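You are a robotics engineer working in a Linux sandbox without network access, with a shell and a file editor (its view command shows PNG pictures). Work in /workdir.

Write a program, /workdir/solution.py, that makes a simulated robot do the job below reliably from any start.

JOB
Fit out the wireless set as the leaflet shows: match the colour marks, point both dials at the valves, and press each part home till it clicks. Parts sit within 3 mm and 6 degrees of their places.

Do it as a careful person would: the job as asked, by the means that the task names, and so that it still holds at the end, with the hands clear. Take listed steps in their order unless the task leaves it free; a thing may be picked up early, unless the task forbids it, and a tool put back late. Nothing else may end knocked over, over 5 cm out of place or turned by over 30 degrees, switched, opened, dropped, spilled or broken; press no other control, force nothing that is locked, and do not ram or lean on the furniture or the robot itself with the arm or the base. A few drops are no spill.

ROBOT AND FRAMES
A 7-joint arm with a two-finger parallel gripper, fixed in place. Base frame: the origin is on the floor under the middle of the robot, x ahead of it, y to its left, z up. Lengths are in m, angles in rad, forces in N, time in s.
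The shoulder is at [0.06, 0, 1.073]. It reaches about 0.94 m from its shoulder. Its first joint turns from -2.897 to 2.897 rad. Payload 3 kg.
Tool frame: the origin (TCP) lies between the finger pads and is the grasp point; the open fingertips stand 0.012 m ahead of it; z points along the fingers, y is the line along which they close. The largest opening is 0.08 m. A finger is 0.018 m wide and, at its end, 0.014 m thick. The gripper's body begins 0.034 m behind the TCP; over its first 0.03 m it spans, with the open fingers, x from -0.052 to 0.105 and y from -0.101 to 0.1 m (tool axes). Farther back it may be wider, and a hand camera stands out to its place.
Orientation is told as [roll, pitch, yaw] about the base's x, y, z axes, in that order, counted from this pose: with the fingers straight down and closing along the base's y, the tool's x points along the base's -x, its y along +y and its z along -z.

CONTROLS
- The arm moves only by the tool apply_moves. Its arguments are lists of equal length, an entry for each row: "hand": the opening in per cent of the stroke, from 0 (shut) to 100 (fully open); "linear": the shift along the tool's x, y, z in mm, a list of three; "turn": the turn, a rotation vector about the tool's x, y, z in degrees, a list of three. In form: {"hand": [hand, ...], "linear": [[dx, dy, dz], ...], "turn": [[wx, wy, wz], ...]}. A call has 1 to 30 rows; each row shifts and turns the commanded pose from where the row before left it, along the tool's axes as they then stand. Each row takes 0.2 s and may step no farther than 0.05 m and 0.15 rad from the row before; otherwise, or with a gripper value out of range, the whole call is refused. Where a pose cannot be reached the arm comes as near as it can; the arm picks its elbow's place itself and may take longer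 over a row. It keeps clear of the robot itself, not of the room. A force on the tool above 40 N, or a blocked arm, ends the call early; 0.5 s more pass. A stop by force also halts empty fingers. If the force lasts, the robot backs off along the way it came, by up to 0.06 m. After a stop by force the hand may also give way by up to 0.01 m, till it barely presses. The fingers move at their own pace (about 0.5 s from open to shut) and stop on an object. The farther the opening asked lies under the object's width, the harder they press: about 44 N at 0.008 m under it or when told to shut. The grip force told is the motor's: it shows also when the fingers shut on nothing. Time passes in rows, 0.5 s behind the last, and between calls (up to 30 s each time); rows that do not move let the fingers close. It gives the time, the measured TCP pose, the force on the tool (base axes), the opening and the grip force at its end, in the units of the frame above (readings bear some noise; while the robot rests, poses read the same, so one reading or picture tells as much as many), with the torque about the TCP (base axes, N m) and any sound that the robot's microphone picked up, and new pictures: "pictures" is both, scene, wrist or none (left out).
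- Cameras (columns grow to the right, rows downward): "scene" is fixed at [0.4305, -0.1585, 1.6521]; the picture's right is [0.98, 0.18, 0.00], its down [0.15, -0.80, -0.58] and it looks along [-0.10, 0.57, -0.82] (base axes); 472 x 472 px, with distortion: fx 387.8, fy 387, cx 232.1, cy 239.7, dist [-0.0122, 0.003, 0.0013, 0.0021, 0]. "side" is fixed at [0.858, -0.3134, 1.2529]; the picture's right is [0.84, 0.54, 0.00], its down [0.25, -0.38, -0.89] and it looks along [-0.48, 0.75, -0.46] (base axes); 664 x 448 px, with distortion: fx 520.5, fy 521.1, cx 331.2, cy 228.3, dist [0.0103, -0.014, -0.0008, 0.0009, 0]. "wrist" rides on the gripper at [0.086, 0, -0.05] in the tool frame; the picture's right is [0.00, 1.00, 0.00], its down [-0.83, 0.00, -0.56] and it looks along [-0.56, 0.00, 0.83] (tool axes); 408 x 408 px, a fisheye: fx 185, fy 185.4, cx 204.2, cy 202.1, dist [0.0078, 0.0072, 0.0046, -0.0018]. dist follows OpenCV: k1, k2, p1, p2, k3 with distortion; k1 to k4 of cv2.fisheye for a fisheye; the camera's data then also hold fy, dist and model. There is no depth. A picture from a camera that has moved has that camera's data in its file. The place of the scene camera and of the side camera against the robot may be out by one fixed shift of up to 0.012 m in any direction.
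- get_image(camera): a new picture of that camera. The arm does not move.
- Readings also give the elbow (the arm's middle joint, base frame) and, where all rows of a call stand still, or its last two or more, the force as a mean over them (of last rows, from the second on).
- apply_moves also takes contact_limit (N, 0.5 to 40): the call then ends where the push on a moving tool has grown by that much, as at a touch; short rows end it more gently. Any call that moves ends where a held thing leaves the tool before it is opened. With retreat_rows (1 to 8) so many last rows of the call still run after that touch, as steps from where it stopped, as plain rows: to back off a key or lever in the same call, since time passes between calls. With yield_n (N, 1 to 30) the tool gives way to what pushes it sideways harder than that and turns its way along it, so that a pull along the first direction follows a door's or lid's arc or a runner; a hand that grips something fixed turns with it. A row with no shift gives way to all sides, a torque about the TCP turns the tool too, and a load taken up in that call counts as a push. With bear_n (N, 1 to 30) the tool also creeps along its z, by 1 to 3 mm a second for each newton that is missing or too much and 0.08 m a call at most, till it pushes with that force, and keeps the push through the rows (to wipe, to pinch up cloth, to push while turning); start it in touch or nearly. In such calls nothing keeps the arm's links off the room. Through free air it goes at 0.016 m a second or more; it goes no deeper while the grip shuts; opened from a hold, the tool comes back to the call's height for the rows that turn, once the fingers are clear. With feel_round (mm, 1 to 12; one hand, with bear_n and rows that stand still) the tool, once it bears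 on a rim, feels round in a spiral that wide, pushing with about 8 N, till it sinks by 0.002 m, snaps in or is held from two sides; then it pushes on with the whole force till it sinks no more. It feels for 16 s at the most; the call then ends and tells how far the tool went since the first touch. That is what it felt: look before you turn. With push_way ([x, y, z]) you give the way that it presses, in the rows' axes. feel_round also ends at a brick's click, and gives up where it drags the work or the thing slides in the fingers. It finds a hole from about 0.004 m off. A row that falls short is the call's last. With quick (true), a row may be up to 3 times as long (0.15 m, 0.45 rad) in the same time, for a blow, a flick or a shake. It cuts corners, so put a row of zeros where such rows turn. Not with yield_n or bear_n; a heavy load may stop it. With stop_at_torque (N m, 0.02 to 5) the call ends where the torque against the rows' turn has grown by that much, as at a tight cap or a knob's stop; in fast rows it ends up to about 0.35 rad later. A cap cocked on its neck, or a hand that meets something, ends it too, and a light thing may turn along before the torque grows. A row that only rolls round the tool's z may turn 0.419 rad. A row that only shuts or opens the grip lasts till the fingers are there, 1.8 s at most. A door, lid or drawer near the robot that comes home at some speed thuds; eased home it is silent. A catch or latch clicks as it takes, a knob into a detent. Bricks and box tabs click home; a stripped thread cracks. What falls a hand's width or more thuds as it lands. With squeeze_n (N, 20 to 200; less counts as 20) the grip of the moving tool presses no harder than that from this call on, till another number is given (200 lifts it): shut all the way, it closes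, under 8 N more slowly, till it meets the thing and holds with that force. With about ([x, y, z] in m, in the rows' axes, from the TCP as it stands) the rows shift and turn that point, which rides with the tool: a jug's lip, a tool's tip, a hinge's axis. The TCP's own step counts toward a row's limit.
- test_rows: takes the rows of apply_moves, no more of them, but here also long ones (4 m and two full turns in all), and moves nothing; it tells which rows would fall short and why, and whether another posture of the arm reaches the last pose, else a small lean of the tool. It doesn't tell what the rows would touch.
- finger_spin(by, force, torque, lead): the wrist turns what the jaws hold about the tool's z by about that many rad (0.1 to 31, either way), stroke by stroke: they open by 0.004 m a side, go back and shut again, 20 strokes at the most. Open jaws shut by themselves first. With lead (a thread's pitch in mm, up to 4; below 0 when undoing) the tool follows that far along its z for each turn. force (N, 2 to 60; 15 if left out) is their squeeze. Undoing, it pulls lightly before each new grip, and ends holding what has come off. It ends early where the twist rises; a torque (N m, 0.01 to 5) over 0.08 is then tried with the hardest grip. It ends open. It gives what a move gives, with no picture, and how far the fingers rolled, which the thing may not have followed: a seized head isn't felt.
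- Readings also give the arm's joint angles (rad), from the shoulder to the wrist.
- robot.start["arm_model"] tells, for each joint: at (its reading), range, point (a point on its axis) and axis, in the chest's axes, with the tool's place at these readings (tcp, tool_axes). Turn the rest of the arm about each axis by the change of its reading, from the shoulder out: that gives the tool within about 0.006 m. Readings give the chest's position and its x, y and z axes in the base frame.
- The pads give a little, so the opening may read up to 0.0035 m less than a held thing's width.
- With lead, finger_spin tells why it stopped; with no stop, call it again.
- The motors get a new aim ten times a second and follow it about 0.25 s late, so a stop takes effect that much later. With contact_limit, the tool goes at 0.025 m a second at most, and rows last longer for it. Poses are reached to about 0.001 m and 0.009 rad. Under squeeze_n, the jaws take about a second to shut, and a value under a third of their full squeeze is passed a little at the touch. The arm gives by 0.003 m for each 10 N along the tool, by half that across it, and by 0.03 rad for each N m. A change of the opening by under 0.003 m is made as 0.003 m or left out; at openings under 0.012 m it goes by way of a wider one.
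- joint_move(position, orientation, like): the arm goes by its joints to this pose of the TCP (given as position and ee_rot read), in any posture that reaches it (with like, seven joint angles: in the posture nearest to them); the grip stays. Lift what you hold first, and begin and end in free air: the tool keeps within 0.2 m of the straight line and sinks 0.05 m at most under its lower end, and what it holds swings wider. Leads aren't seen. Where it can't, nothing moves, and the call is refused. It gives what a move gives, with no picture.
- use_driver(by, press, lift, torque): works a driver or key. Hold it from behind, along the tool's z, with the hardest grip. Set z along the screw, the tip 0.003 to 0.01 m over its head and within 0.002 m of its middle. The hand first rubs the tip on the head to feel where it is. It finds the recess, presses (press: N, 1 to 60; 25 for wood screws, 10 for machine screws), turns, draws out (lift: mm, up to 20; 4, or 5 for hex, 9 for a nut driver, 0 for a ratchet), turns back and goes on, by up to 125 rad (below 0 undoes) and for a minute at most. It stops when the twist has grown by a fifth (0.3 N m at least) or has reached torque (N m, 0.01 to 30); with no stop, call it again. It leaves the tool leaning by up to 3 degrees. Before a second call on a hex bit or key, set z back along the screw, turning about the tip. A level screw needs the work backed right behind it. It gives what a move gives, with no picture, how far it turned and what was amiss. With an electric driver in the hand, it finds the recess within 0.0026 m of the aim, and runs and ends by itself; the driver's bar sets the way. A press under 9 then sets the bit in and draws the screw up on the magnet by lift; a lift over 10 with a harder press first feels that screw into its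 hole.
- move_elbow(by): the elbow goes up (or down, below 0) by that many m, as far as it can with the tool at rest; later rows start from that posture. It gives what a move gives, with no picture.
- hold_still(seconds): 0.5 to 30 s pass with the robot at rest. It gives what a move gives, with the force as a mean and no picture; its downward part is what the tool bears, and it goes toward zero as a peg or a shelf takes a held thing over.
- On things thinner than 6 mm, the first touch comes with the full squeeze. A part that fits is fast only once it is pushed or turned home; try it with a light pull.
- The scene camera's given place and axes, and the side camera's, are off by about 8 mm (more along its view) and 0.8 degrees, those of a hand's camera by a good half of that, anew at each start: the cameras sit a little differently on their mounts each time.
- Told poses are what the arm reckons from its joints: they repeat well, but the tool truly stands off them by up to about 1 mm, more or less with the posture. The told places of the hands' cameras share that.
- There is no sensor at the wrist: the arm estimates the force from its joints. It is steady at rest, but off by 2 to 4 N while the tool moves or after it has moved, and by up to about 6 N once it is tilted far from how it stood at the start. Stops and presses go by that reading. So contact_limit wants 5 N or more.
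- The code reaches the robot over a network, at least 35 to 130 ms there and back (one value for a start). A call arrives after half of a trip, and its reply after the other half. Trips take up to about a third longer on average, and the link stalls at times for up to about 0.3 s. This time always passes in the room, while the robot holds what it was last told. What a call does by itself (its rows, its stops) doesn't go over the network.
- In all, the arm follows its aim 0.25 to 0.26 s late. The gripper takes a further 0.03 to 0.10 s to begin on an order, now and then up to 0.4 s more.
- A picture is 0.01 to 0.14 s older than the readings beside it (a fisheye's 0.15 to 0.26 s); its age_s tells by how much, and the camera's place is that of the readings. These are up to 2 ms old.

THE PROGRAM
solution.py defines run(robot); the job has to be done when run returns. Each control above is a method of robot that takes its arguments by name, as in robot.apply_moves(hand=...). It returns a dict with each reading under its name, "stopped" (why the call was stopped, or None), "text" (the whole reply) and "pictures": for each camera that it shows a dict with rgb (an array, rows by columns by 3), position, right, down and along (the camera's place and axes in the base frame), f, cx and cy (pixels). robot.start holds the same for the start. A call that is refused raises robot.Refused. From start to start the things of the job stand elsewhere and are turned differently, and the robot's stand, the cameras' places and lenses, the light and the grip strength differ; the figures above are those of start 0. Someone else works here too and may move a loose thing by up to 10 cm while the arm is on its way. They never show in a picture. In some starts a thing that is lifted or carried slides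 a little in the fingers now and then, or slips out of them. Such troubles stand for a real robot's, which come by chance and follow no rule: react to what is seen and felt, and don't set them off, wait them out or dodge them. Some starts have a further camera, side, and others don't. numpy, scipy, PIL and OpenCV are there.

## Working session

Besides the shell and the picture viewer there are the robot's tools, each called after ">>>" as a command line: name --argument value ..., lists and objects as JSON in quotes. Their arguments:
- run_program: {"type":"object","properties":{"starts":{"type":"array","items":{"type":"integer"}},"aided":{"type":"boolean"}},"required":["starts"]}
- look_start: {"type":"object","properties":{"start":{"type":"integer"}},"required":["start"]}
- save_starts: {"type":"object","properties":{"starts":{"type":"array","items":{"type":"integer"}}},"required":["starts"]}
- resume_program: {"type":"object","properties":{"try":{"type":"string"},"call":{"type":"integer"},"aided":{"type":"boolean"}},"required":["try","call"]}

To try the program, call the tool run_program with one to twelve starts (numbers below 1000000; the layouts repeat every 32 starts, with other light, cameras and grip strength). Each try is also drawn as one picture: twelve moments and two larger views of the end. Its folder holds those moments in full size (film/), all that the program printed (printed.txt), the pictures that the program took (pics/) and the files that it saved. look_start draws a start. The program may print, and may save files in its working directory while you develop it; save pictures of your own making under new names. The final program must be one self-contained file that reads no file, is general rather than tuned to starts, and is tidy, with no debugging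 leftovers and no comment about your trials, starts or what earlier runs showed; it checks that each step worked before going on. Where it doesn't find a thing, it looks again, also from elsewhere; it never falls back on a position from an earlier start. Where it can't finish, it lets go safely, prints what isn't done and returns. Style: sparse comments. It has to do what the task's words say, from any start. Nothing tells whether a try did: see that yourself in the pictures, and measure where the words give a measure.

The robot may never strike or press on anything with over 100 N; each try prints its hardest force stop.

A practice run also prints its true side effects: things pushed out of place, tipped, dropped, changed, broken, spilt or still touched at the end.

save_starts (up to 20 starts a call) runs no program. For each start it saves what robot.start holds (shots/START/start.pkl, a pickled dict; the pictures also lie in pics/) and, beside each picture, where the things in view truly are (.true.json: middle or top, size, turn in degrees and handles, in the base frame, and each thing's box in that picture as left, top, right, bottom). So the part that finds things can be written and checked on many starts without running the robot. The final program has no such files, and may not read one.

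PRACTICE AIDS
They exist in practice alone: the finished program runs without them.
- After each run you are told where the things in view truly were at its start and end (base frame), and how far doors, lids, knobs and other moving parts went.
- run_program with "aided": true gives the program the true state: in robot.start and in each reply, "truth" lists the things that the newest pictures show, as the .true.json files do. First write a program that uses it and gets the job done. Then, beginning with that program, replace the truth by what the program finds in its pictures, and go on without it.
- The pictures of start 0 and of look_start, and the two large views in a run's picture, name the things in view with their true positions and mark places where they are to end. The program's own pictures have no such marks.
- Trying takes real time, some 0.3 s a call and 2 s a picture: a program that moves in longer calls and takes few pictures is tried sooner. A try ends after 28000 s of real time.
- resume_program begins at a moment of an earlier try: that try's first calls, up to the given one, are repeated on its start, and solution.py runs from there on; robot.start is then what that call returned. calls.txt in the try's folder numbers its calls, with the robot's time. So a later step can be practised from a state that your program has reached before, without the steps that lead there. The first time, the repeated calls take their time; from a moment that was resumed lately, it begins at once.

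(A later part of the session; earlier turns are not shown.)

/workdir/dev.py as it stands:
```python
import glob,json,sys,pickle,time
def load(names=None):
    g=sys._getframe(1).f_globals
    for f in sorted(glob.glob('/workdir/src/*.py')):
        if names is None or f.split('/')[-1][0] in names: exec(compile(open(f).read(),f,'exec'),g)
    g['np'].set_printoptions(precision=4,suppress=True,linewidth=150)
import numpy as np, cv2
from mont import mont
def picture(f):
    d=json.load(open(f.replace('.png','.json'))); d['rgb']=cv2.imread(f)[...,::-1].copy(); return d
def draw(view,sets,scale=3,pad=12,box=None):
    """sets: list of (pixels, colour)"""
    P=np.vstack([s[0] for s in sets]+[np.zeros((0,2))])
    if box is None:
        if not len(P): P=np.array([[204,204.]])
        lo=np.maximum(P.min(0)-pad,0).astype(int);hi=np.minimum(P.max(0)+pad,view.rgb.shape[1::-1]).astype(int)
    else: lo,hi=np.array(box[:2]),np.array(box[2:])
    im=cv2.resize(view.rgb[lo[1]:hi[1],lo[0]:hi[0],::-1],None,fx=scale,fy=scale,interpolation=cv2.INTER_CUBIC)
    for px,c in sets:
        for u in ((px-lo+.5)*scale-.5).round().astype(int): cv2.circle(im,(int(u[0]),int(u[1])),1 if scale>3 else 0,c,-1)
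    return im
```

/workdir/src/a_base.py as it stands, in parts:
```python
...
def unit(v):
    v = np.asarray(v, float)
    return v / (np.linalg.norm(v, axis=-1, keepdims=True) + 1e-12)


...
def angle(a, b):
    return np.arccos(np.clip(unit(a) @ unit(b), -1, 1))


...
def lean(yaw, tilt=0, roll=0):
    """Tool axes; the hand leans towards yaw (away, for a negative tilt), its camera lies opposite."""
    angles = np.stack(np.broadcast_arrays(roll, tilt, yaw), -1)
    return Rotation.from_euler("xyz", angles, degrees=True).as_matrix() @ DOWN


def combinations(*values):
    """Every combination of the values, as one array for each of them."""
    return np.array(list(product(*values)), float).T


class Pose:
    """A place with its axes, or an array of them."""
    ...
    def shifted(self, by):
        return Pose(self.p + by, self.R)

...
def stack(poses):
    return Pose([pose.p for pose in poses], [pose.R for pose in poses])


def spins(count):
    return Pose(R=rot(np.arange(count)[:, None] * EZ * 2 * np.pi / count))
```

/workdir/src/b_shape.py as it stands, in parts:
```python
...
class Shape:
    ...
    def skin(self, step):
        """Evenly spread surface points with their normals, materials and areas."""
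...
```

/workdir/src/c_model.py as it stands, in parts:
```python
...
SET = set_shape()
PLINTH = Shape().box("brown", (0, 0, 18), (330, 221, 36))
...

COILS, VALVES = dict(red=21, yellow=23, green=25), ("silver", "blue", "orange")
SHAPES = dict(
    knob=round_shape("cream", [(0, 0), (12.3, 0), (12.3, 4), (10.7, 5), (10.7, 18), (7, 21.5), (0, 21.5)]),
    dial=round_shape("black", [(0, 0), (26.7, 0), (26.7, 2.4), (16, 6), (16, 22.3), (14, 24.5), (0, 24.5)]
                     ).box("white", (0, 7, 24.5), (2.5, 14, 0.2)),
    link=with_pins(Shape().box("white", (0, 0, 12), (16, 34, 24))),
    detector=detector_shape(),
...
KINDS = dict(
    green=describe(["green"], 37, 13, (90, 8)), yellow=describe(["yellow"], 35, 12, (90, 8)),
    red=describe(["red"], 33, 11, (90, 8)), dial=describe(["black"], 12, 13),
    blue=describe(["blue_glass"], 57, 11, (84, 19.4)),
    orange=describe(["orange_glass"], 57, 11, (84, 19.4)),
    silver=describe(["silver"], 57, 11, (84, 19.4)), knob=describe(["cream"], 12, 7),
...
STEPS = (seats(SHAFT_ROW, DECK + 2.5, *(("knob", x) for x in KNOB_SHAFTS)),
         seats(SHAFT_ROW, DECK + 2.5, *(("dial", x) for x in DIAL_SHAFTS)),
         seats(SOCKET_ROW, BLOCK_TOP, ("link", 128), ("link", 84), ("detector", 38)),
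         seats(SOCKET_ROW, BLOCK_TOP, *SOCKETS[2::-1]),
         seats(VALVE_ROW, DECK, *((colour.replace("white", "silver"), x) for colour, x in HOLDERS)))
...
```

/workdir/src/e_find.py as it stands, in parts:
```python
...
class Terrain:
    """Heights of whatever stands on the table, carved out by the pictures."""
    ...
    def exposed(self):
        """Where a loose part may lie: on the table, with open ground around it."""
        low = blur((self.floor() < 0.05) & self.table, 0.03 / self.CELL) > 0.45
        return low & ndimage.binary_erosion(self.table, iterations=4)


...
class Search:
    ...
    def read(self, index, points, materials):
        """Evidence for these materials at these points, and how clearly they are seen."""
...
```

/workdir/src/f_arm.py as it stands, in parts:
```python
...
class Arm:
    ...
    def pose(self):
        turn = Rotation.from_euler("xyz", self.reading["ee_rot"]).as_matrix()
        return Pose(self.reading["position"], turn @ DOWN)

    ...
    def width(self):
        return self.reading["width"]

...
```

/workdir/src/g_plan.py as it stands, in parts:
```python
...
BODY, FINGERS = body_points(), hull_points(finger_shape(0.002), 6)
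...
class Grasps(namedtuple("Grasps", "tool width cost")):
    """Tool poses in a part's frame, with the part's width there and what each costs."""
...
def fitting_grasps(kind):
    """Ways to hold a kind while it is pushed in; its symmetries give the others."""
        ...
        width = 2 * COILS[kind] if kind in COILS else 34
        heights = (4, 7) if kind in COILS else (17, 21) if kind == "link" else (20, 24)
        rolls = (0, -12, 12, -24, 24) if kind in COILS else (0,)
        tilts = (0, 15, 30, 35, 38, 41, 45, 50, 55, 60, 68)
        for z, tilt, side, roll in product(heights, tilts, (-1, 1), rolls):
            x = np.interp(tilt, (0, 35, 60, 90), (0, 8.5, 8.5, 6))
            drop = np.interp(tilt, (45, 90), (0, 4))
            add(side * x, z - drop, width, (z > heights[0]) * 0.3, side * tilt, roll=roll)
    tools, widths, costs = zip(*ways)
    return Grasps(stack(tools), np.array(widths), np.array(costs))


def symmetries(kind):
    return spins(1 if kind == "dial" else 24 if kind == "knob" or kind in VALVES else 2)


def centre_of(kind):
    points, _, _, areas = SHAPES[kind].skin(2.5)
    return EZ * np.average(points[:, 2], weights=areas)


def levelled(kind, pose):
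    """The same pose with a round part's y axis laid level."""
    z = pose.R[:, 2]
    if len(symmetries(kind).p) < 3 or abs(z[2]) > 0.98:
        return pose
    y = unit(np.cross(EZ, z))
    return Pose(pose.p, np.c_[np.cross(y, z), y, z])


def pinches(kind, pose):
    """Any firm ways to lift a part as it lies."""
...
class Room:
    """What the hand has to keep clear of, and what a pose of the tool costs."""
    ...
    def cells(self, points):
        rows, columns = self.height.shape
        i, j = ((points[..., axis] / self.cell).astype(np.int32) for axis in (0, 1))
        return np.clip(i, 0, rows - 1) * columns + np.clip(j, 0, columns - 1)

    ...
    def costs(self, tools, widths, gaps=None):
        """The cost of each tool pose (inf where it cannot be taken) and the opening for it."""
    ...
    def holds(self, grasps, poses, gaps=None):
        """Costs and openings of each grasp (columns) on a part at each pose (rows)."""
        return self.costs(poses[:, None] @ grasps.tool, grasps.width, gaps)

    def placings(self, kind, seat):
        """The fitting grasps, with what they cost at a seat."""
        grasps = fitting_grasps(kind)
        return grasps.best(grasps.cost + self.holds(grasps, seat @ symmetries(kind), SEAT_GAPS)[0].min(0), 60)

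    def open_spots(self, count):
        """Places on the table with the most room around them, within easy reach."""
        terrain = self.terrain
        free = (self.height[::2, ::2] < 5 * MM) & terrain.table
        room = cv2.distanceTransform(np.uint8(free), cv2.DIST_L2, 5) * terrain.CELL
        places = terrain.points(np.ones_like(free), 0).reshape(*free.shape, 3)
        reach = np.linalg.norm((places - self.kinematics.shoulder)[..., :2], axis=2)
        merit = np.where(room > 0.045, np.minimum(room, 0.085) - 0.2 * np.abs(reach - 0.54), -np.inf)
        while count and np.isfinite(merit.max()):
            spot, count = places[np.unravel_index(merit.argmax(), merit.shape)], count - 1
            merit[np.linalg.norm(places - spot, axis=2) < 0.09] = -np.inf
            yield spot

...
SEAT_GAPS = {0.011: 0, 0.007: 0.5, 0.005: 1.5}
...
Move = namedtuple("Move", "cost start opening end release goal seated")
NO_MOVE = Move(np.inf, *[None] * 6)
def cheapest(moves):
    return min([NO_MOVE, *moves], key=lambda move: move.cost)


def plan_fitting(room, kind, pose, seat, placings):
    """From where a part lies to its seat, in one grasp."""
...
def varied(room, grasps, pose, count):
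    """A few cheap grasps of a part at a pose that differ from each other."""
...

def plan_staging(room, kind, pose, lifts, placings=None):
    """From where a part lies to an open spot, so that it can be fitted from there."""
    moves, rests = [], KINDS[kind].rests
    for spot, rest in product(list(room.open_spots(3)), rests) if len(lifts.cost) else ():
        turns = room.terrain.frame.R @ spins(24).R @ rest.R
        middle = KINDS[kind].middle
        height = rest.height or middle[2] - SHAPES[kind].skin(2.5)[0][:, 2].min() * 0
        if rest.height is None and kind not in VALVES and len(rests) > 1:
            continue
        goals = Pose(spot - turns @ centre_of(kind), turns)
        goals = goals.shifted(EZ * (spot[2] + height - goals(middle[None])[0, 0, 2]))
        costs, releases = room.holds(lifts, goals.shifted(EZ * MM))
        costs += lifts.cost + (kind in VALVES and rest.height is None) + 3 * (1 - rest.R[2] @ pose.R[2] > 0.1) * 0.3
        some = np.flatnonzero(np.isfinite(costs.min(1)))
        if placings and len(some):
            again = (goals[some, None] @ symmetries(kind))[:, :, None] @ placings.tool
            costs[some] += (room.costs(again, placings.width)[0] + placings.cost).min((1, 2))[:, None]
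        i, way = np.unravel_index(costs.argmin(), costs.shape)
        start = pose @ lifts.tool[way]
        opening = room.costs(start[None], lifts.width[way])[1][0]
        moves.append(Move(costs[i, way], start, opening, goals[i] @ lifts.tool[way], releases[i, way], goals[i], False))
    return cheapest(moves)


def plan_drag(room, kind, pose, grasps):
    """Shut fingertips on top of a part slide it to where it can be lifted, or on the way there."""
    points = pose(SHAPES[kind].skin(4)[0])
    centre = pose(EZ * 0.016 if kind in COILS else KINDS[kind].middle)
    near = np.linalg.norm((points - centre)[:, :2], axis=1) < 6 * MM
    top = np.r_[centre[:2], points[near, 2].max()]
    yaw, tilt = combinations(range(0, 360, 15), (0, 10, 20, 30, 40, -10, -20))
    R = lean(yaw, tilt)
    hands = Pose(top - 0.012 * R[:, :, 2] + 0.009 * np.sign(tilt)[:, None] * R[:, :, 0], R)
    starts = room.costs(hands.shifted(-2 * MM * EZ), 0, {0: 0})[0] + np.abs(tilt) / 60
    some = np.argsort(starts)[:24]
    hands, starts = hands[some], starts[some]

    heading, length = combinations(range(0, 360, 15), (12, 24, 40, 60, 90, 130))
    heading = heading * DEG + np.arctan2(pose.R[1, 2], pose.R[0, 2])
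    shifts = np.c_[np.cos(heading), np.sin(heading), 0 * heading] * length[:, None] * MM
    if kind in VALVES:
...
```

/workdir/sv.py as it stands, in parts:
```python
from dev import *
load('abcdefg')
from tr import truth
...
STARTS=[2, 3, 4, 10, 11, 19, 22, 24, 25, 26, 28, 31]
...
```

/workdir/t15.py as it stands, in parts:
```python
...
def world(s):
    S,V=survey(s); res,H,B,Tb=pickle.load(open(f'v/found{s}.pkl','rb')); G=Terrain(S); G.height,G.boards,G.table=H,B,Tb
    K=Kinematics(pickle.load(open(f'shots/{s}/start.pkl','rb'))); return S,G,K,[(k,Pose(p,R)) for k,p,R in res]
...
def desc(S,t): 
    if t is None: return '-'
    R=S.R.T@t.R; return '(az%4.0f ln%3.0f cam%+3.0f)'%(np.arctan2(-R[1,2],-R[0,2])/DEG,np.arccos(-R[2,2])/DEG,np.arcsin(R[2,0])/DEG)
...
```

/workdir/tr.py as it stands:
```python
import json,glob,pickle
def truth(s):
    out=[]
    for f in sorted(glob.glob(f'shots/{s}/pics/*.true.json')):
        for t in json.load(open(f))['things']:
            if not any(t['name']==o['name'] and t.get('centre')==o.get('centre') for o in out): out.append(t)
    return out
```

View /workdir/v/a.png

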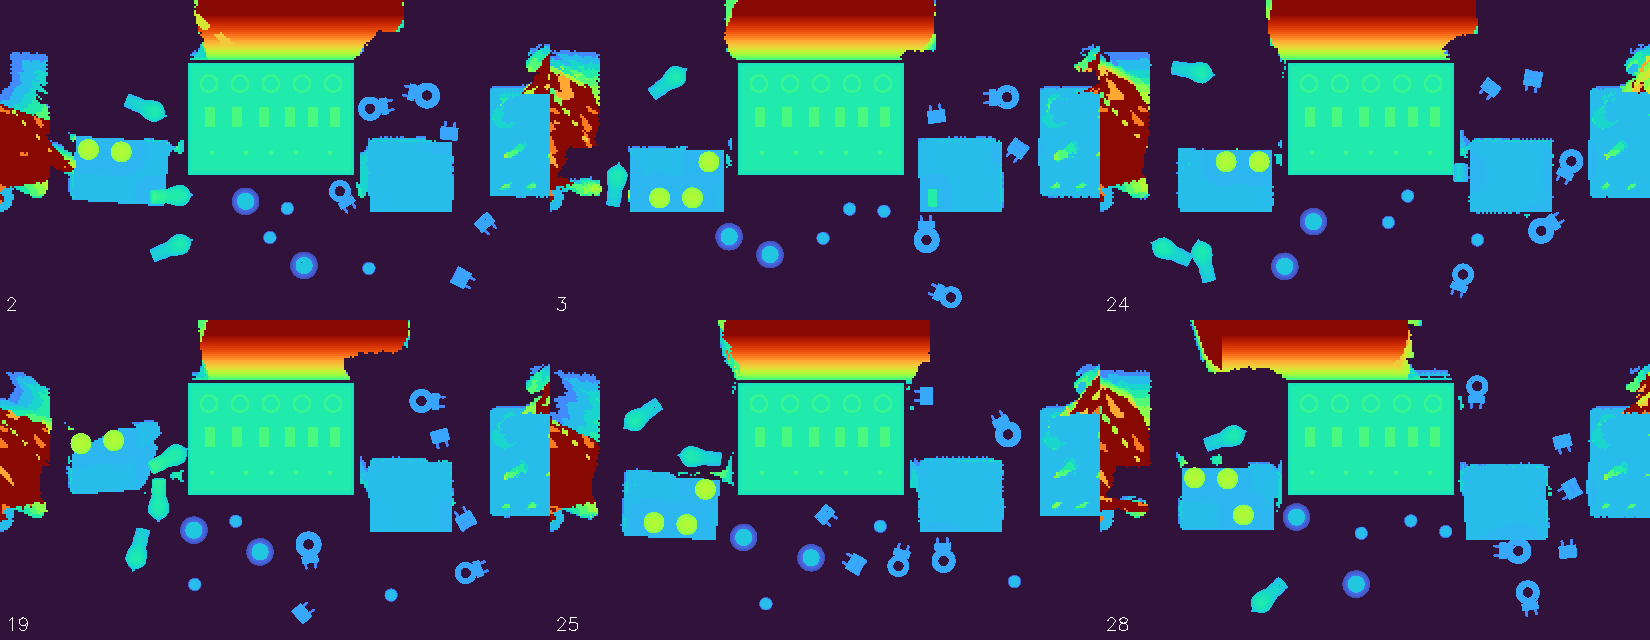

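```bash
cd /workdir; cat > src/h_bench.py <<'E'


class Part:
    def __init__(self, kind, pose):
        self.kind, self.pose, self.shape = kind, levelled(kind, pose), SHAPES[kind]
        self.moves, self.inspected = 0, False

    @property
    def middle(self):
        return self.pose(KINDS[self.kind].middle)


class Bench:
    """What is known of the table, and which move comes next."""

    def __init__(self, kinematics, chassis):
        self.kinematics, self.chassis = kinematics, chassis
        self.terrain, self.loose, self.fitted, self.failures = Terrain(chassis), [], [], []

    def fixed(self, more=()):
        return [(SET, self.chassis), (PLINTH, self.chassis)] + [
            (SHAPES[kind], self.chassis @ seat) for kind, seat in [*self.fitted, *more]]

    def things(self, *without):
        return self.fixed() + [(part.shape, part.pose) for part in self.loose if part not in without]

    def room(self, *without):
        return Room(self.terrain, self.things(*without), self.kinematics, self.failures)

    def order(self, step):
        """The seats of a step from the end that leaves the hand the most room."""
        def cost(places):
            total = 0.0
            for i, (kind, seat) in enumerate(places):
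                room = Room(self.terrain, self.fixed(places[:i]), self.kinematics)
                total += room.placings(kind, self.chassis @ seat).cost.min(initial=50)
            return total

        return min((step, step[::-1]), key=cost)

    def plan(self, kind, seat):
        """The next move towards filling a seat, and the part that it moves."""
        parts, seat = [part for part in self.loose if part.kind == kind], self.chassis @ seat
        placings = self.room(*parts).placings(kind, seat)
        if not parts or not len(placings.cost):
            return NO_MOVE, None
        least, options = placings.cost.min(), []

        def offer(part, move, extra):
            options.append((move._replace(cost=move.cost + extra), part))

        def best():
            return min(options, key=lambda option: option[0].cost)

        rooms = {part: self.room(part) for part in parts}
        for part, room in rooms.items():
            offer(part, plan_fitting(room, kind, part.pose, seat, placings), -least)
        for part, room in rooms.items():
            if best()[0].cost > 5:
                grasps = pinches(kind, part.pose)
                lifts = varied(room, grasps, part.pose, 12)
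                staging = plan_staging(room, kind, part.pose, lifts, placings.best(placings.cost, 14))
                offer(part, staging, 2 + 2 * part.moves - least)
            if best()[0].cost > 8:
                offer(part, plan_drag(room, kind, part.pose, grasps), 5 + 2 * part.moves)
            if best()[0].cost > 11:
                for other, move in self.clearings(part, grasps):
                    offer(other, move, 6 + 3 * other.moves)
        return best()

    def clearings(self, part, grasps):
        """Moves that take a neighbour out of the way of lifting a part."""
        def lifting(*without):
            return varied(self.room(part, *without), grasps, part.pose, 1).cost.min(initial=40)

        near = [other for other in self.loose
                if other is not part and np.linalg.norm(other.middle - part.middle) < 0.17]
        if not near or lifting(*near) > lifting() - 2:
            return
        for other in near:
            rest = [third for third in near if third is not other]
            left = min(lifting(other), lifting(*near) + 4 if lifting(*rest) > lifting(*near) + 2 else 30)
            room = self.room(other)
            lifts = varied(room, pinches(other.kind, other.pose), other.pose, 8)
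            move = plan_staging(room, other.kind, other.pose, lifts)
            yield other, move._replace(cost=move.cost + left)
E
python3 - <<'E'
s=open('/workdir/src/g_plan.py').read()
s=s.replace('''        grasps = fitting_grasps(kind)
        return grasps.best(grasps.cost + self.holds(grasps, seat @ symmetries(kind), SEAT_GAPS)[0].min(0), 60)
''','''        grasps = fitting_grasps(kind)
        cost = self.holds(grasps, seat @ symmetries(kind), SEAT_GAPS)[0].min(0)
        return grasps.best(grasps.cost + cost, 200)
''')
s=s.replace('''    tools, widths, costs = zip(*ways)
    return Grasps(stack(tools), np.array(widths), np.array(costs))


def symmetries''','''    tools, widths, costs = zip(*ways)
    grasps = Grasps(stack(tools), np.array(widths), np.array(costs))
    if kind in PLUGS:  # the hand has to clear the table while the plug lies on it
        low = [(Pose(EZ * rest.height, rest.R) @ grasps.tool)(BODY)[..., 2].min(1) for rest in KINDS[kind].rests[1:]]
        return grasps.best(grasps.cost + np.interp(np.max(low, 0), (MM, 6 * MM), (2, 0), left=np.inf), len(ways))
    return grasps


def symmetries''')
s=s.replace('''        height = rest.height or middle[2] - SHAPES[kind].skin(2.5)[0][:, 2].min() * 0
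        if rest.height is None and kind not in VALVES and len(rests) > 1:
            continue
''','''        height = rest.height or middle[2]
''').replace("moves, rests = [], KINDS[kind].rests","moves, rests = [], KINDS[kind].rests[kind in PLUGS:]")
open('/workdir/src/g_plan.py','w').write(s)
s=open('/workdir/src/c_model.py').read()
s=s.replace('''("silver", "blue", "orange")
SHAPES''','''("silver", "blue", "orange")
PLUGS = ("link", "detector", *COILS)
SHAPES''')
open('/workdir/src/c_model.py','w').write(s)
E
sed -i "s/load('abcdefg')/load('abcdefgh')/" sv.py
cat > t22.py <<'E'
from t15 import *
for s in [int(a) for a in sys.argv[1:]] or STARTS:
    S,G,K,loose=world(s); B=Bench(K,S); B.terrain=G; B.loose=[Part(*a) for a in loose]; t0=time.time(); n=0
    out=[f'start {s} shoulder {(S.inv()(K.shoulder)/MM).round()[:2]}']
    for step in STEPS:
        for k,seat in B.order(step):
            for i in range(6):
                m,part=B.plan(k,seat); n+=1
                if np.isinf(m.cost):
                    out.append(f'   FAIL {k} {seat.p[0]} {[(S.inv()(p.middle)/MM).round() for p in B.loose if p.kind==k]} place {B.room().placings(k,S@seat).cost.min(initial=99):.1f}'); B.loose.remove([p for p in B.loose if p.kind==k][0]); break
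                what='fit' if m.seated else 'drag' if m.opening==0 else 'stage' if part.kind==k else 'park'
                pc=B.room(part).costs(m.end[None],m.release,{0:0})[0][0]; sc=B.room(part).costs(m.start[None],m.opening,{0:0})[0][0]
                if what in('drag','park') or max(pc,sc)>4 or i>1: out.append(f'   {what} {part.kind} {(S.inv()(part.middle)/MM).round()[:2]}->{(S.inv()(m.goal(KINDS[part.kind].middle))/MM).round()[:2]} c{m.cost:.1f} pick {sc:.1f}{desc(S,m.start)} place {pc:.1f}{desc(S,m.end)}')
                if m.seated: B.loose.remove(part); break
                part.pose=levelled(part.kind,m.goal); part.moves+=1
            B.fitted.append((k,seat))
    print('\n'.join(out),'\n   moves',n,'t',round(time.time()-t0),flush=True)
E
python3 t22.py 2 3 > v/o1.txt 2>&1 & python3 t22.py 24 25; wait; cat v/o1.txt
```

```text
start 24 shoulder [ -28. -716.]
   drag link [ 180. -107.]->[ 178. -197.] c8.4 pick 0.5(az 150 ln 10 cam+10) place 0.0(az 150 ln 10 cam+10)
   drag yellow [401. -85.]->[ 410. -214.] c8.0 pick 0.1(az-179 ln  0 cam -0) place 0.0(az-179 ln  0 cam -0)
   fit yellow [ 325. -300.]->[-68.   5.] c0.0 pick 0.0(az  -0 ln 30 cam-30) place 0.2(az 180 ln 60 cam+60) 
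   moves 24 t 107
start 25 shoulder [-125. -718.]
   stage link [211.  86.]->[ 269. -347.] c18.0 pick 9.9(az -91 ln 31 cam-30) place 0.4(az -59 ln 31 cam-30)
   FAIL green -0.014 [array([374.,   9.,   8.])] place 1.2
   drag orange [-371.   38.]->[-367.   26.] c7.7 pick 0.0(az -15 ln 20 cam-20) place 0.0(az -15 ln 20 cam-20)
   drag orange [-367.   26.]->[-360.   17.] c9.3 pick 0.0(az -15 ln 20 cam-20) place 0.0(az -15 ln 20 cam-20)
   drag orange [-360.   17.]->[-353.    7.] c10.9 pick 0.0(az -15 ln 10 cam-10) place 0.0(az -15 ln 10 cam-10)
   drag orange [-353.    7.]->[-348.   18.] c12.9 pick 0.0(az -15 ln 10 cam-10) place 0.0(az -15 ln 10 cam-10)
   drag orange [-348.   18.]->[-336.   19.] c14.9 pick 0.1(az 111 ln  0 cam +0) place 0.0(az 111 ln  0 cam +0)
   drag orange [-336.   19.]->[-337.   31.] c16.8 pick 0.0(az 111 ln  0 cam -0) place 0.1(az 111 ln  0 cam -0)
   drag silver [-258.  -35.]->[-277.  -21.] c9.2 pick 0.1(az 111 ln  0 cam +0) place 0.0(az 111 ln  0 cam +0)
   fit silver [ 225. -305.]->[-124.   71.] c0.2 pick 0.0(az 135 ln 49 cam+49) place 0.7(az-135 ln 35 cam-35) 
   moves 25 t 120
start 2 shoulder [ -18. -749.]
   drag red [ 138. -144.]->[  96. -187.] c8.2 pick 0.7(az  60 ln 10 cam-10) place 0.0(az  60 ln 10 cam-10)
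   fit red [-345. -310.]->[-122.    5.] c0.1 pick 0.0(az 165 ln 45 cam+45) place 0.5(az  -0 ln 45 cam-45)
   drag yellow [198.  21.]->[210.  23.] c9.4 pick 0.3(az-135 ln 20 cam+20) place 0.2(az-135 ln 20 cam+20)
   fit yellow [-342. -306.]->[-68.   5.] c1.7 pick 0.1(az 135 ln 30 cam-30) place 3.1(az   0 ln 60 cam+60)
   drag blue [-236.   16.]->[-234.   28.] c7.9 pick 0.0(az -45 ln 10 cam-10) place 0.2(az -45 ln 10 cam-10)
   drag blue [-234.   28.]->[-246.   26.] c10.1 pick 0.1(az -60 ln 10 cam-10) place 0.2(az -60 ln 10 cam-10)
   stage blue [-246.   26.]->[-336. -312.] c10.5 pick 1.4(az -23 ln 40 cam+40) place 0.0(az -15 ln 44 cam-44)
   fit blue [-336. -312.]->[-62.  71.] c0.0 pick 0.0(az 165 ln 30 cam+30) place 1.0(az-135 ln 30 cam+30) 
   moves 28 t 148
start 3 shoulder [  81. -648.]
   drag detector [394. -60.]->[390. -36.] c8.3 pick 0.1(az 160 ln  0 cam +0) place 0.1(az 160 ln  0 cam +0)
   fit detector [ 523. -340.]->[38.  5.] c0.2 pick 0.2(az 165 ln 49 cam+49) place 0.7(az  -0 ln 41 cam-41)
   drag link [ 224. -157.]->[ 237. -216.] c6.9 pick 0.0(az  90 ln 10 cam+10) place 0.0(az  90 ln 10 cam+10)
   drag orange [-408. -116.]->[-416. -176.] c10.3 pick 1.7(az 160 ln  0 cam +0) place 1.7(az 160 ln  0 cam +0)
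   drag orange [-416. -176.]->[-426. -198.] c10.1 pick 0.2(az -90 ln 40 cam+40) place 0.0(az -90 ln 40 cam+40)
   drag orange [-426. -198.]->[-435. -205.] c11.3 pick 0.1(az -90 ln 20 cam-20) place 0.1(az -90 ln 20 cam-20)
   drag orange [-435. -205.]->[-446. -210.] c13.2 pick 0.1(az -90 ln 10 cam-10) place 0.1(az -90 ln 10 cam-10)
   drag orange [-446. -210.]->[-458. -208.] c15.1 pick 0.1(az -90 ln 10 cam-10) place 0.1(az -90 ln 10 cam-10)
   drag orange [-458. -208.]->[-469. -212.] c17.1 pick 0.1(az -90 ln 10 cam-10) place 0.1(az -90 ln 10 cam-10) 
   moves 27 t 102
```

```bash
cd /workdir; python3 - <<'E'
s=open('/workdir/src/g_plan.py').read()
a=s.index("    grasps = Grasps(stack(tools), np.array(widths), np.array(costs))\n    if kind in PLUGS"); b=s.index("def symmetries")
s=s[:a]+"    return Grasps(stack(tools), np.array(widths), np.array(costs))\n\n\n"+s[b:]
s=s.replace('''def centre_of(kind):''','''def table_rests(kind):
    """The poses in which a kind rests on the table, with its centre over the origin."""
    for rest in KINDS[kind].rests[kind in PLUGS:2 if kind in VALVES else 3]:
        height = rest.height - rest.R[2] @ KINDS[kind].middle if rest.height else 0
        yield Pose(np.r_[-rest.R[:2] @ centre_of(kind), height], rest.R)


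def usable(kind, grasps, rest, count):
    """The best of the grasps with which the hand clears the table at a rest."""
    tools = (rest @ symmetries(kind))[:, None] @ grasps.tool
    level = (np.abs(tools.R[..., 2, 1]) < 0.1) & (tools.R[..., 2, 2] < -0.3)
    low = np.where(level, (tools.R[..., 2, :] @ BODY.T).min(2) + tools.p[..., 2], 0).max(0)
    return grasps.best(np.where(low > 2 * MM, grasps.cost, np.inf), count)


@lru_cache(None)
def centre_of(kind):''')
a=s.index("def plan_staging"); 
s=s[:a]+'''def plan_staging(room, kind, pose, lifts, placings=None):
    """From where a part lies to an open spot, so that it can be fitted from there."""
    moves = []
    for spot, rest in product(list(room.open_spots(3)), table_rests(kind)) if len(lifts.cost) else ():
        goals = Pose(spot, room.terrain.frame.R) @ spins(24) @ rest
        costs, releases = room.holds(lifts, goals.shifted(EZ * MM))
        costs += lifts.cost + angle(rest.R[2], pose.R[2]) + (kind in VALVES and rest.R[2, 2] > 0.5)
        some = np.flatnonzero(np.isfinite(costs.min(1)))
        if placings and len(some):
            then = usable(kind, placings, rest, 12)
            again = room.costs((goals[some, None] @ symmetries(kind))[:, :, None] @ then.tool, then.width)[0]
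            costs[some] += (again + then.cost).min((1, 2), initial=np.inf)[:, None]
        i, way = np.unravel_index(costs.argmin(), costs.shape)
        start, end = pose @ lifts.tool[way], goals[i] @ lifts.tool[way]
        opening = room.costs(start[None], lifts.width[way])[1][0]
        moves.append(Move(costs[i, way], start, opening, end, releases[i, way], goals[i], False))
    return cheapest(moves)


def plan_drag(room, kind, pose, grasps):
    """Shut fingertips on top of a part slide it to where it can be lifted, or on the way there."""
    points = pose(SHAPES[kind].skin(3)[0])
    if points[:, 2].min() > room.terrain.frame.p[2] + 4 * MM or pose.R[2, 2] > 0.9 and kind in PLUGS + VALVES:
        return NO_MOVE
    centre = pose(EZ * 0.016 if kind in COILS else KINDS[kind].middle)
    top = points[points[:, 2] > points[:, 2].max() - 1.5 * MM]
    nearest = top[np.linalg.norm(top - room.kinematics.shoulder, axis=1).argmin()]
    touches = np.array([np.r_[centre[:2], top[:, 2].max()], nearest + 3 * MM * unit(top.mean(0) - nearest)])
    which, yaw, tilt = combinations(range(1 + (kind in PLUGS)), range(0, 360, 15), (0, 10, 20, 30, 40, 48, -10, -20))
    R = lean(yaw, tilt)
    hands = Pose(touches[which.astype(int)] - 0.012 * R[:, :, 2] + 0.009 * np.sign(tilt)[:, None] * R[:, :, 0], R)

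    def effort(tools):
        return room.costs(tools.shifted(-MM * EZ), 0, {0: 0})[0]

    starts = effort(hands) + np.abs(tilt) / 60 + 1.5 * which
    some = np.argsort(starts)[:24]
    hands, starts = hands[some], starts[some]

    headings = (0, 12, 168, 180, 192, 348) if kind in VALVES else range(0, 360, 15)
    heading, length = combinations(headings, (12, 24, 40, 60, 90, 130))
    heading = heading * DEG + np.arctan2(pose.R[1, 2], pose.R[0, 2])
    shifts = np.c_[np.cos(heading), np.sin(heading), 0 * heading] * length[:, None] * MM
    swept = room.onto(points + shifts[:, None, None] * np.linspace(0, 1, 14)[:, None, None])
    overlap = (np.maximum(swept[..., 2], 8 * MM) < room.maps[0][room.cells(swept)]).mean(2)
    fine = (np.diff(overlap) < 0.01).all(1) & (overlap[:, -1] == 0)
    shifts = shifts[fine & room.terrain.exposed()[room.terrain.cells(centre + shifts)]]
    way = np.max([effort(hands.shifted(share * shifts[:, None])) for share in (0.33, 0.67, 1)], 0)
    way = 0.6 * np.maximum(way, starts) + 0.1 * (way + starts) + np.linalg.norm(shifts, axis=1)[:, None] / 0.08
    some = np.flatnonzero(np.isfinite(way.min(1)))
    if not len(some):
        return NO_MOVE
    grasps = grasps.best(np.where(np.arange(len(grasps.cost)) % 5 == 0, grasps.cost, np.inf), 150)
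    lifted = (room.holds(grasps, pose.shifted(shifts[some]))[0] + grasps.cost).min(1, initial=np.inf)
    reach = np.linalg.norm((centre + shifts[some] - room.kinematics.shoulder)[:, :2], axis=1)
    total = way[some] + np.minimum(lifted, 18 + 80 * np.maximum(reach - 0.7, 0))[:, None]
    i, hand = np.unravel_index(total.argmin(), total.shape)
    shift = shifts[some[i]]
    return Move(total[i, hand], hands[hand], 0.0, hands[hand].shifted(shift), 0.0, pose.shifted(shift), False)
'''
s=s.replace('''        merit = np.where(room > 0.045, np.minimum(room, 0.085) - 0.2 * np.abs(reach - 0.54), -np.inf)
''','''        awkward = 0.2 * np.abs(reach - 0.54) + 0.04 * np.abs(terrain.places[..., 0])
        merit = np.where(room > 0.045, np.minimum(room, 0.085) - awkward, -np.inf)
''')
open('/workdir/src/g_plan.py','w').write(s)
s=open('/workdir/src/h_bench.py').read()
s=s.replace('''                total += room.placings(kind, self.chassis @ seat).cost.min(initial=50)
''','''                placings = room.placings(kind, self.chassis @ seat)
                total += min(usable(kind, placings, rest, 1).cost.min(initial=50) for rest in table_rests(kind))
''')
a=s.index("        for part, room in rooms.items():\n            if best()"); b=s.index("    def clearings")
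s=s[:a]+'''        for part, room in rooms.items():
            if best()[0].cost < 5:
                break
            grasps = pinches(kind, part.pose)
            lifts = varied(room, grasps, part.pose, 12)
            offer(part, plan_staging(room, kind, part.pose, lifts, placings), 2 + 2 * part.moves - least)
            now = lifts.cost.min(initial=np.inf)
            if now > 4:
                rest = min(options[-1][0].cost - now, 8) if now < np.inf else 4
                offer(part, plan_drag(room, kind, part.pose, grasps), rest + 1.5)
            if now > 6 and best()[0].cost > 10:
                for other, move in self.clearings(part, grasps):
                    offer(other, move, rest + 2 + 3 * other.moves)
        return best()

'''+s[b:]
s=s.replace('''        least, options = placings.cost.min(), []
''','''        least, options = placings.cost.min() + 2 * (kind in PLUGS), []
''').replace("+ 2 * (kind in PLUGS)","+ (kind in PLUGS)")
open('/workdir/src/h_bench.py','w').write(s)
E
python3 t22.py 2 3 4 10 11 > v/o1.txt 2>&1 & python3 t22.py 24 25 26 28; wait; cat v/o1.txt
```

```text
start 24 shoulder [ -28. -716.]
   FAIL link 0.128 [array([ 180., -107.,   16.])] place 0.2
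   drag yellow [401. -85.]->[ 410. -214.] c8.8 pick 0.1(az-179 ln  0 cam -0) place 0.0(az-179 ln  0 cam -0)
   fit yellow [   8. -201.]->[-68.   5.] c0.3 pick 0.2(az -30 ln 30 cam-30) place 0.2(az 180 ln 60 cam+60) 
   moves 23 t 96
start 25 shoulder [-125. -718.]
   stage link [211.  86.]->[ 269. -347.] c19.5 pick 9.9(az -91 ln 31 cam-30) place 0.4(az -59 ln 31 cam-30)
   drag green [374.   9.]->[284.   9.] c11.7 pick 0.7(az-120 ln 30 cam+30) place 0.8(az-120 ln 30 cam+30)
   fit green [ 277. -350.]->[-14.   5.] c0.2 pick 0.0(az -15 ln 30 cam-30) place 0.2(az-180 ln 60 cam+60)
   FAIL orange 0.062 [array([-371.,   38.,   19.])] place 1.8
   drag silver [-258.  -35.]->[-344.   -8.] c13.0 pick 0.1(az 111 ln  0 cam +0) place 0.1(az 111 ln  0 cam +0)
   FAIL silver -0.124 [array([-344.,   -8.,   19.])] place 1.3 
   moves 21 t 63
start 26 shoulder [  74. -766.]
   drag red [262.  91.]->[247.  33.] c8.8 pick 1.3(az-105 ln 30 cam+30) place 1.0(az-105 ln 30 cam+30)
   fit red [ -86. -243.]->[-122.    5.] c-0.0 pick 0.0(az  75 ln 45 cam+45) place 0.6(az  -0 ln 45 cam-45) 
   moves 19 t 56
start 28 shoulder [ 123. -767.]
   drag red [213. 106.]->[272.  38.] c11.2 pick 2.5(az -45 ln 48 cam+48) place 0.5(az -45 ln 48 cam+48)
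   fit red [  -1. -248.]->[-122.    5.] c-0.2 pick 0.0(az-120 ln 45 cam+45) place 0.7(az  -0 ln 45 cam-45)
   park silver [-287.  -80.]->[   4. -240.] c19.6 pick 0.5(az -19 ln 40 cam+40) place 0.0(az 135 ln 40 cam+40)
   drag blue [-276.    6.]->[-236.   11.] c42.0 pick 1.4(az -90 ln 30 cam+30) place 1.4(az -90 ln 30 cam+30)
   drag blue [-236.   11.]->[-225.   12.] c40.9 pick 0.3(az-105 ln 48 cam+48) place 1.3(az-105 ln 48 cam+48)
   drag blue [-225.   12.]->[-213.   14.] c40.8 pick 0.7(az-120 ln 48 cam+48) place 0.8(az-120 ln 48 cam+48)
   drag blue [-213.   14.]->[-223.    8.] c40.8 pick 1.0(az-120 ln 40 cam+40) place 0.6(az-120 ln 40 cam+40)
   drag blue [-223.    8.]->[-211.    9.] c40.2 pick 0.5(az-120 ln 48 cam+48) place 0.7(az-120 ln 48 cam+48) 
   moves 27 t 131
start 2 shoulder [ -18. -749.]
   drag red [ 138. -144.]->[  96. -187.] c8.3 pick 0.7(az  60 ln 10 cam+10) place 0.0(az  60 ln 10 cam+10)
   fit red [ 241. -272.]->[-122.    5.] c0.2 pick 0.0(az   0 ln 30 cam-30) place 0.2(az   0 ln 60 cam+60)
   drag yellow [198.  21.]->[210.  23.] c9.3 pick 0.3(az-135 ln 20 cam+20) place 0.2(az-135 ln 20 cam+20)
   fit yellow [ 241. -274.]->[-68.   5.] c1.7 pick 1.2(az -15 ln 35 cam-35) place 0.5(az   0 ln 55 cam+55)
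   stage blue [-236.   16.]->[  -0. -208.] c8.6 pick 0.3(az -23 ln 40 cam+40) place 7.0(az -15 ln 44 cam-44)
   FAIL silver -0.124 [array([-184., -153.,   22.])] place 1.2 
   moves 25 t 100
start 3 shoulder [  81. -648.]
   drag detector [394. -60.]->[390. -36.] c7.5 pick 0.1(az 160 ln  0 cam +0) place 0.1(az 160 ln  0 cam +0)
   fit detector [-363. -344.]->[38.  5.] c0.3 pick 0.2(az  15 ln 49 cam+49) place 0.7(az  -0 ln 41 cam-41)
   drag orange [-408. -116.]->[-416. -176.] c9.7 pick 1.7(az 160 ln  0 cam +0) place 1.7(az 160 ln  0 cam +0)
   FAIL orange 0.062 [array([-416., -176.,   19.])] place 1.7
   FAIL silver -0.124 [array([-292.,   84.,   19.])] place 1.4 
   moves 21 t 58
start 4 shoulder [ 181. -698.] 
   moves 18 t 42
start 10 shoulder [ -28. -717.]
   drag detector [320.  45.]->[316.  33.] c7.7 pick 0.7(az-120 ln 20 cam+20) place 0.3(az-120 ln 20 cam+20)
   fit detector [  83. -233.]->[38.  5.] c0.3 pick 0.2(az-150 ln 49 cam+49) place 0.7(az  -0 ln 41 cam-41)
   drag link [ 168. -160.]->[ 163. -200.] c6.4 pick 0.3(az  60 ln 10 cam-10) place 0.0(az  60 ln 10 cam-10)
   fit link [ -91. -197.]->[128.   5.] c0.4 pick 0.2(az -45 ln 49 cam+49) place 0.4(az  -0 ln 41 cam-41)
   FAIL red -0.122 [array([300.,  83.,  20.])] place 0.0
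   FAIL orange 0.062 [array([-337.,   79.,   20.])] place 1.7
   drag silver [-422. -124.]->[-438. -105.] c32.6 pick 1.3(az -15 ln 48 cam+48) place 2.4(az -15 ln 48 cam+48)
   drag silver [-438. -105.]->[-445.  -96.] c33.5 pick 1.8(az -15 ln 40 cam+40) place 1.8(az -15 ln 40 cam+40)
   drag silver [-445.  -96.]->[-436. -104.] c32.0 pick 1.0(az -15 ln 48 cam+48) place 1.0(az -15 ln 48 cam+48)
   drag silver [-436. -104.]->[-447.  -98.] c32.8 pick 1.0(az -15 ln 48 cam+48) place 1.0(az -15 ln 48 cam+48)
   drag silver [-447.  -98.]->[-436. -104.] c32.0 pick 1.0(az -15 ln 48 cam+48) place 1.0(az -15 ln 48 cam+48)
   drag silver [-436. -104.]->[-447.  -98.] c32.8 pick 1.0(az -15 ln 48 cam+48) place 1.0(az -15 ln 48 cam+48)
   drag silver [-447.  -98.]->[-436. -104.] c32.0 pick 1.0(az -15 ln 48 cam+48) place 1.0(az -15 ln 48 cam+48)
   drag silver [-436. -104.]->[-447.  -98.] c32.8 pick 1.0(az -15 ln 48 cam+48) place 1.0(az -15 ln 48 cam+48)
   drag silver [-447.  -98.]->[-436. -104.] c32.0 pick 1.0(az -15 ln 48 cam+48) place 1.0(az -15 ln 48 cam+48)
   drag silver [-436. -104.]->[-447.  -98.] c32.8 pick 1.0(az -15 ln 48 cam+48) place 1.0(az -15 ln 48 cam+48)
   drag silver [-447.  -98.]->[-436. -104.] c32.0 pick 1.0(az -15 ln 48 cam+48) place 1.0(az -15 ln 48 cam+48)
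   drag silver [-436. -104.]->[-447.  -98.] c32.8 pick 1.0(az -15 ln 48 cam+48) place 1.0(az -15 ln 48 cam+48) 
   moves 30 t 159
start 11 shoulder [ -12. -666.]
   FAIL blue -0.062 [array([-272.,   32.,   21.])] place 0.9 
   moves 20 t 38
```

```bash
cd /workdir; python3 - <<'E'
s=open('/workdir/src/g_plan.py').read()
s=s.replace("y = unit(np.cross(EZ, z))","y = unit(np.cross(z, EZ))")
s=s.replace("room.terrain.frame.p[2] + 4 * MM or","room.terrain.frame.p[2] + 12 * MM or")
open('/workdir/src/g_plan.py','w').write(s)
E
sed -i 's/if what in(.drag.,.park.) or max(pc,sc)>4 or i>1/if what in("drag","park") or max(pc,sc)>4/' t22.py
python3 t22.py 2 3 10 11 19 22 > v/o1.txt 2>&1 & python3 t22.py 24 25 28 31; wait; cat v/o1.txt
```

```text
start 24 shoulder [ -28. -716.]
   FAIL link 0.128 [array([ 180., -107.,   16.])] place 0.2
   drag yellow [401. -85.]->[ 410. -214.] c8.8 pick 0.1(az-179 ln  0 cam -0) place 0.0(az-179 ln  0 cam -0) 
   moves 23 t 83
start 25 shoulder [-125. -718.]
   stage link [211.  86.]->[ 269. -347.] c19.5 pick 9.9(az -91 ln 31 cam-30) place 0.4(az -59 ln 31 cam-30)
   drag green [374.   9.]->[284.   9.] c11.7 pick 0.7(az-120 ln 30 cam+30) place 0.8(az-120 ln 30 cam+30)
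   drag silver [-258.  -35.]->[-344.   -8.] c7.5 pick 0.1(az 111 ln  0 cam +0) place 0.1(az 111 ln  0 cam +0) 
   moves 23 t 64
start 28 shoulder [ 123. -767.]
   drag red [213. 106.]->[272.  38.] c11.2 pick 2.5(az -45 ln 48 cam+48) place 0.5(az -45 ln 48 cam+48)
   park silver [-287.  -80.]->[   4. -240.] c19.7 pick 0.5(az -19 ln 40 cam+40) place 0.0(az 135 ln 40 cam+40)
   stage blue [-276.    6.]->[ 379. -280.] c13.9 pick 4.1(az -51 ln 25 cam-20) place 0.9(az -55 ln 25 cam-20) 
   moves 24 t 93
start 31 shoulder [ 178. -649.] 
   moves 22 t 55
start 2 shoulder [ -18. -749.]
   drag red [ 138. -144.]->[  96. -187.] c8.3 pick 0.7(az  60 ln 10 cam+10) place 0.0(az  60 ln 10 cam+10)
   drag yellow [198.  21.]->[210.  23.] c9.3 pick 0.3(az-135 ln 20 cam+20) place 0.2(az-135 ln 20 cam+20) 
   moves 26 t 86
start 3 shoulder [  81. -648.]
   drag detector [394. -60.]->[390. -36.] c7.5 pick 0.1(az 160 ln  0 cam +0) place 0.1(az 160 ln  0 cam +0)
   drag orange [-408. -116.]->[-416. -176.] c9.7 pick 1.7(az 160 ln  0 cam +0) place 1.7(az 160 ln  0 cam +0) 
   moves 23 t 54
start 10 shoulder [ -28. -717.]
   drag detector [320.  45.]->[316.  33.] c7.7 pick 0.7(az-120 ln 20 cam+20) place 0.3(az-120 ln 20 cam+20)
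   drag link [ 168. -160.]->[ 163. -200.] c6.4 pick 0.3(az  60 ln 10 cam-10) place 0.0(az  60 ln 10 cam-10)
   FAIL red -0.122 [array([300.,  83.,  20.])] place 0.0 
   moves 23 t 70
start 11 shoulder [ -12. -666.] 
   moves 21 t 51
start 19 shoulder [ -26. -716.]
   drag detector [ 390. -163.]->[ 375. -221.] c6.3 pick 0.1(az  45 ln  0 cam -0) place 0.5(az  45 ln  0 cam -0)
   park silver [-225. -137.]->[ 105. -207.] c14.7 pick 0.5(az  45 ln  0 cam +0) place 0.0(az  45 ln 19 cam+19) 
   moves 23 t 55
start 22 shoulder [  73. -766.]
   drag link [288. -27.]->[300.  11.] c9.2 pick 1.7(az-120 ln 10 cam+10) place 0.3(az-120 ln 10 cam+10)
   drag red [370.  46.]->[311.  37.] c8.4 pick 0.7(az-135 ln 48 cam+48) place 1.5(az-135 ln 48 cam+48)
   drag yellow [222. -13.]->[256.   8.] c9.5 pick 0.7(az-150 ln 10 cam+10) place 1.0(az-150 ln 10 cam+10) 
   moves 25 t 59
```

```bash
cd /workdir; grep -h -i "valve\|press" runs/01[2-4]_start4/log.txt | cut -c1-170 | head -70; cat runs/016_start4/calls.txt | head -8 | cut -c1-200
```

```text
1 1.2 s apply_moves
2 1.3 s get_image
3 2.7 s apply_moves
4 4.0 s joint_move
5 5.7 s apply_moves
6 7.7 s apply_moves
7 10.3 s apply_moves
8 10.4 s get_image
```

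```bash
cd /workdir; ls runs/01[0-4]_start4/*.txt | head -20; grep -l -i "valve" runs/0*_start4/*.txt | head; grep -h -B14 -A1 "snap" runs/01[2-4]_start4/printed.txt runs/01[2-4]_start4/log.txt 2>/dev/null | cut -c1-150 | tail -52
```

```text
runs/010_start4/calls.txt
runs/010_start4/log.txt
runs/010_start4/printed.txt
runs/011_start4/calls.txt
runs/011_start4/log.txt
runs/011_start4/printed.txt
runs/012_start4/calls.txt
runs/012_start4/log.txt
runs/012_start4/printed.txt
runs/013_start4/calls.txt
runs/013_start4/log.txt
runs/013_start4/printed.txt
runs/014_start4/calls.txt
runs/014_start4/log.txt
runs/014_start4/printed.txt
runs/004_start4/printed.txt
runs/011_start4/log.txt
(0, 0, 0) from [-0.1  0.  -0.2] to [  0.8   0.3 -16.6] [-1.5 -2.2  6.3] []
(1, 0, 0) from [-0.1 -0.2  0.4] to [  0.7   0.2 -16.6] [-4.3 -3.   6.2] []
(2, 0, 0) from [ 1.7  0.1 -0.5] to [ 2.4  0.9 -6. ] [-9.4 -1.4 26.3] []
(3, 0, 0) from [2.6 0.  0.4] to [ 4.   0.2 -6. ] [-9.2 -2.2 27.6] []
(-1, 0, 0) from [-0.8 -0.1 -0.3] to [ -0.3   0.4 -16.7] [ 1.  -1.3  6.6] []
(-2, 0, 0) from [-1.8 -0.3  0.2] to [ -0.9  -0.1 -16.7] [-0.2  0.6  4.9] []
(-3, 0, 0) from [-3.5  0.4  0.1] to [-2.5  1.  -5.9] [-9.  -1.7 29.2] []
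(0, 1, 0) from [0.2 0.8 0.1] to [ -1.    0.1 -17.7] [-7.3 -1.6  6.2] ['heard: snap']
(0, 2, 0) from [ 0.2  2.3 -0.3] to [  1.1  -3.  -16.6] [ -2.6  -2.6 -14.4] []
```

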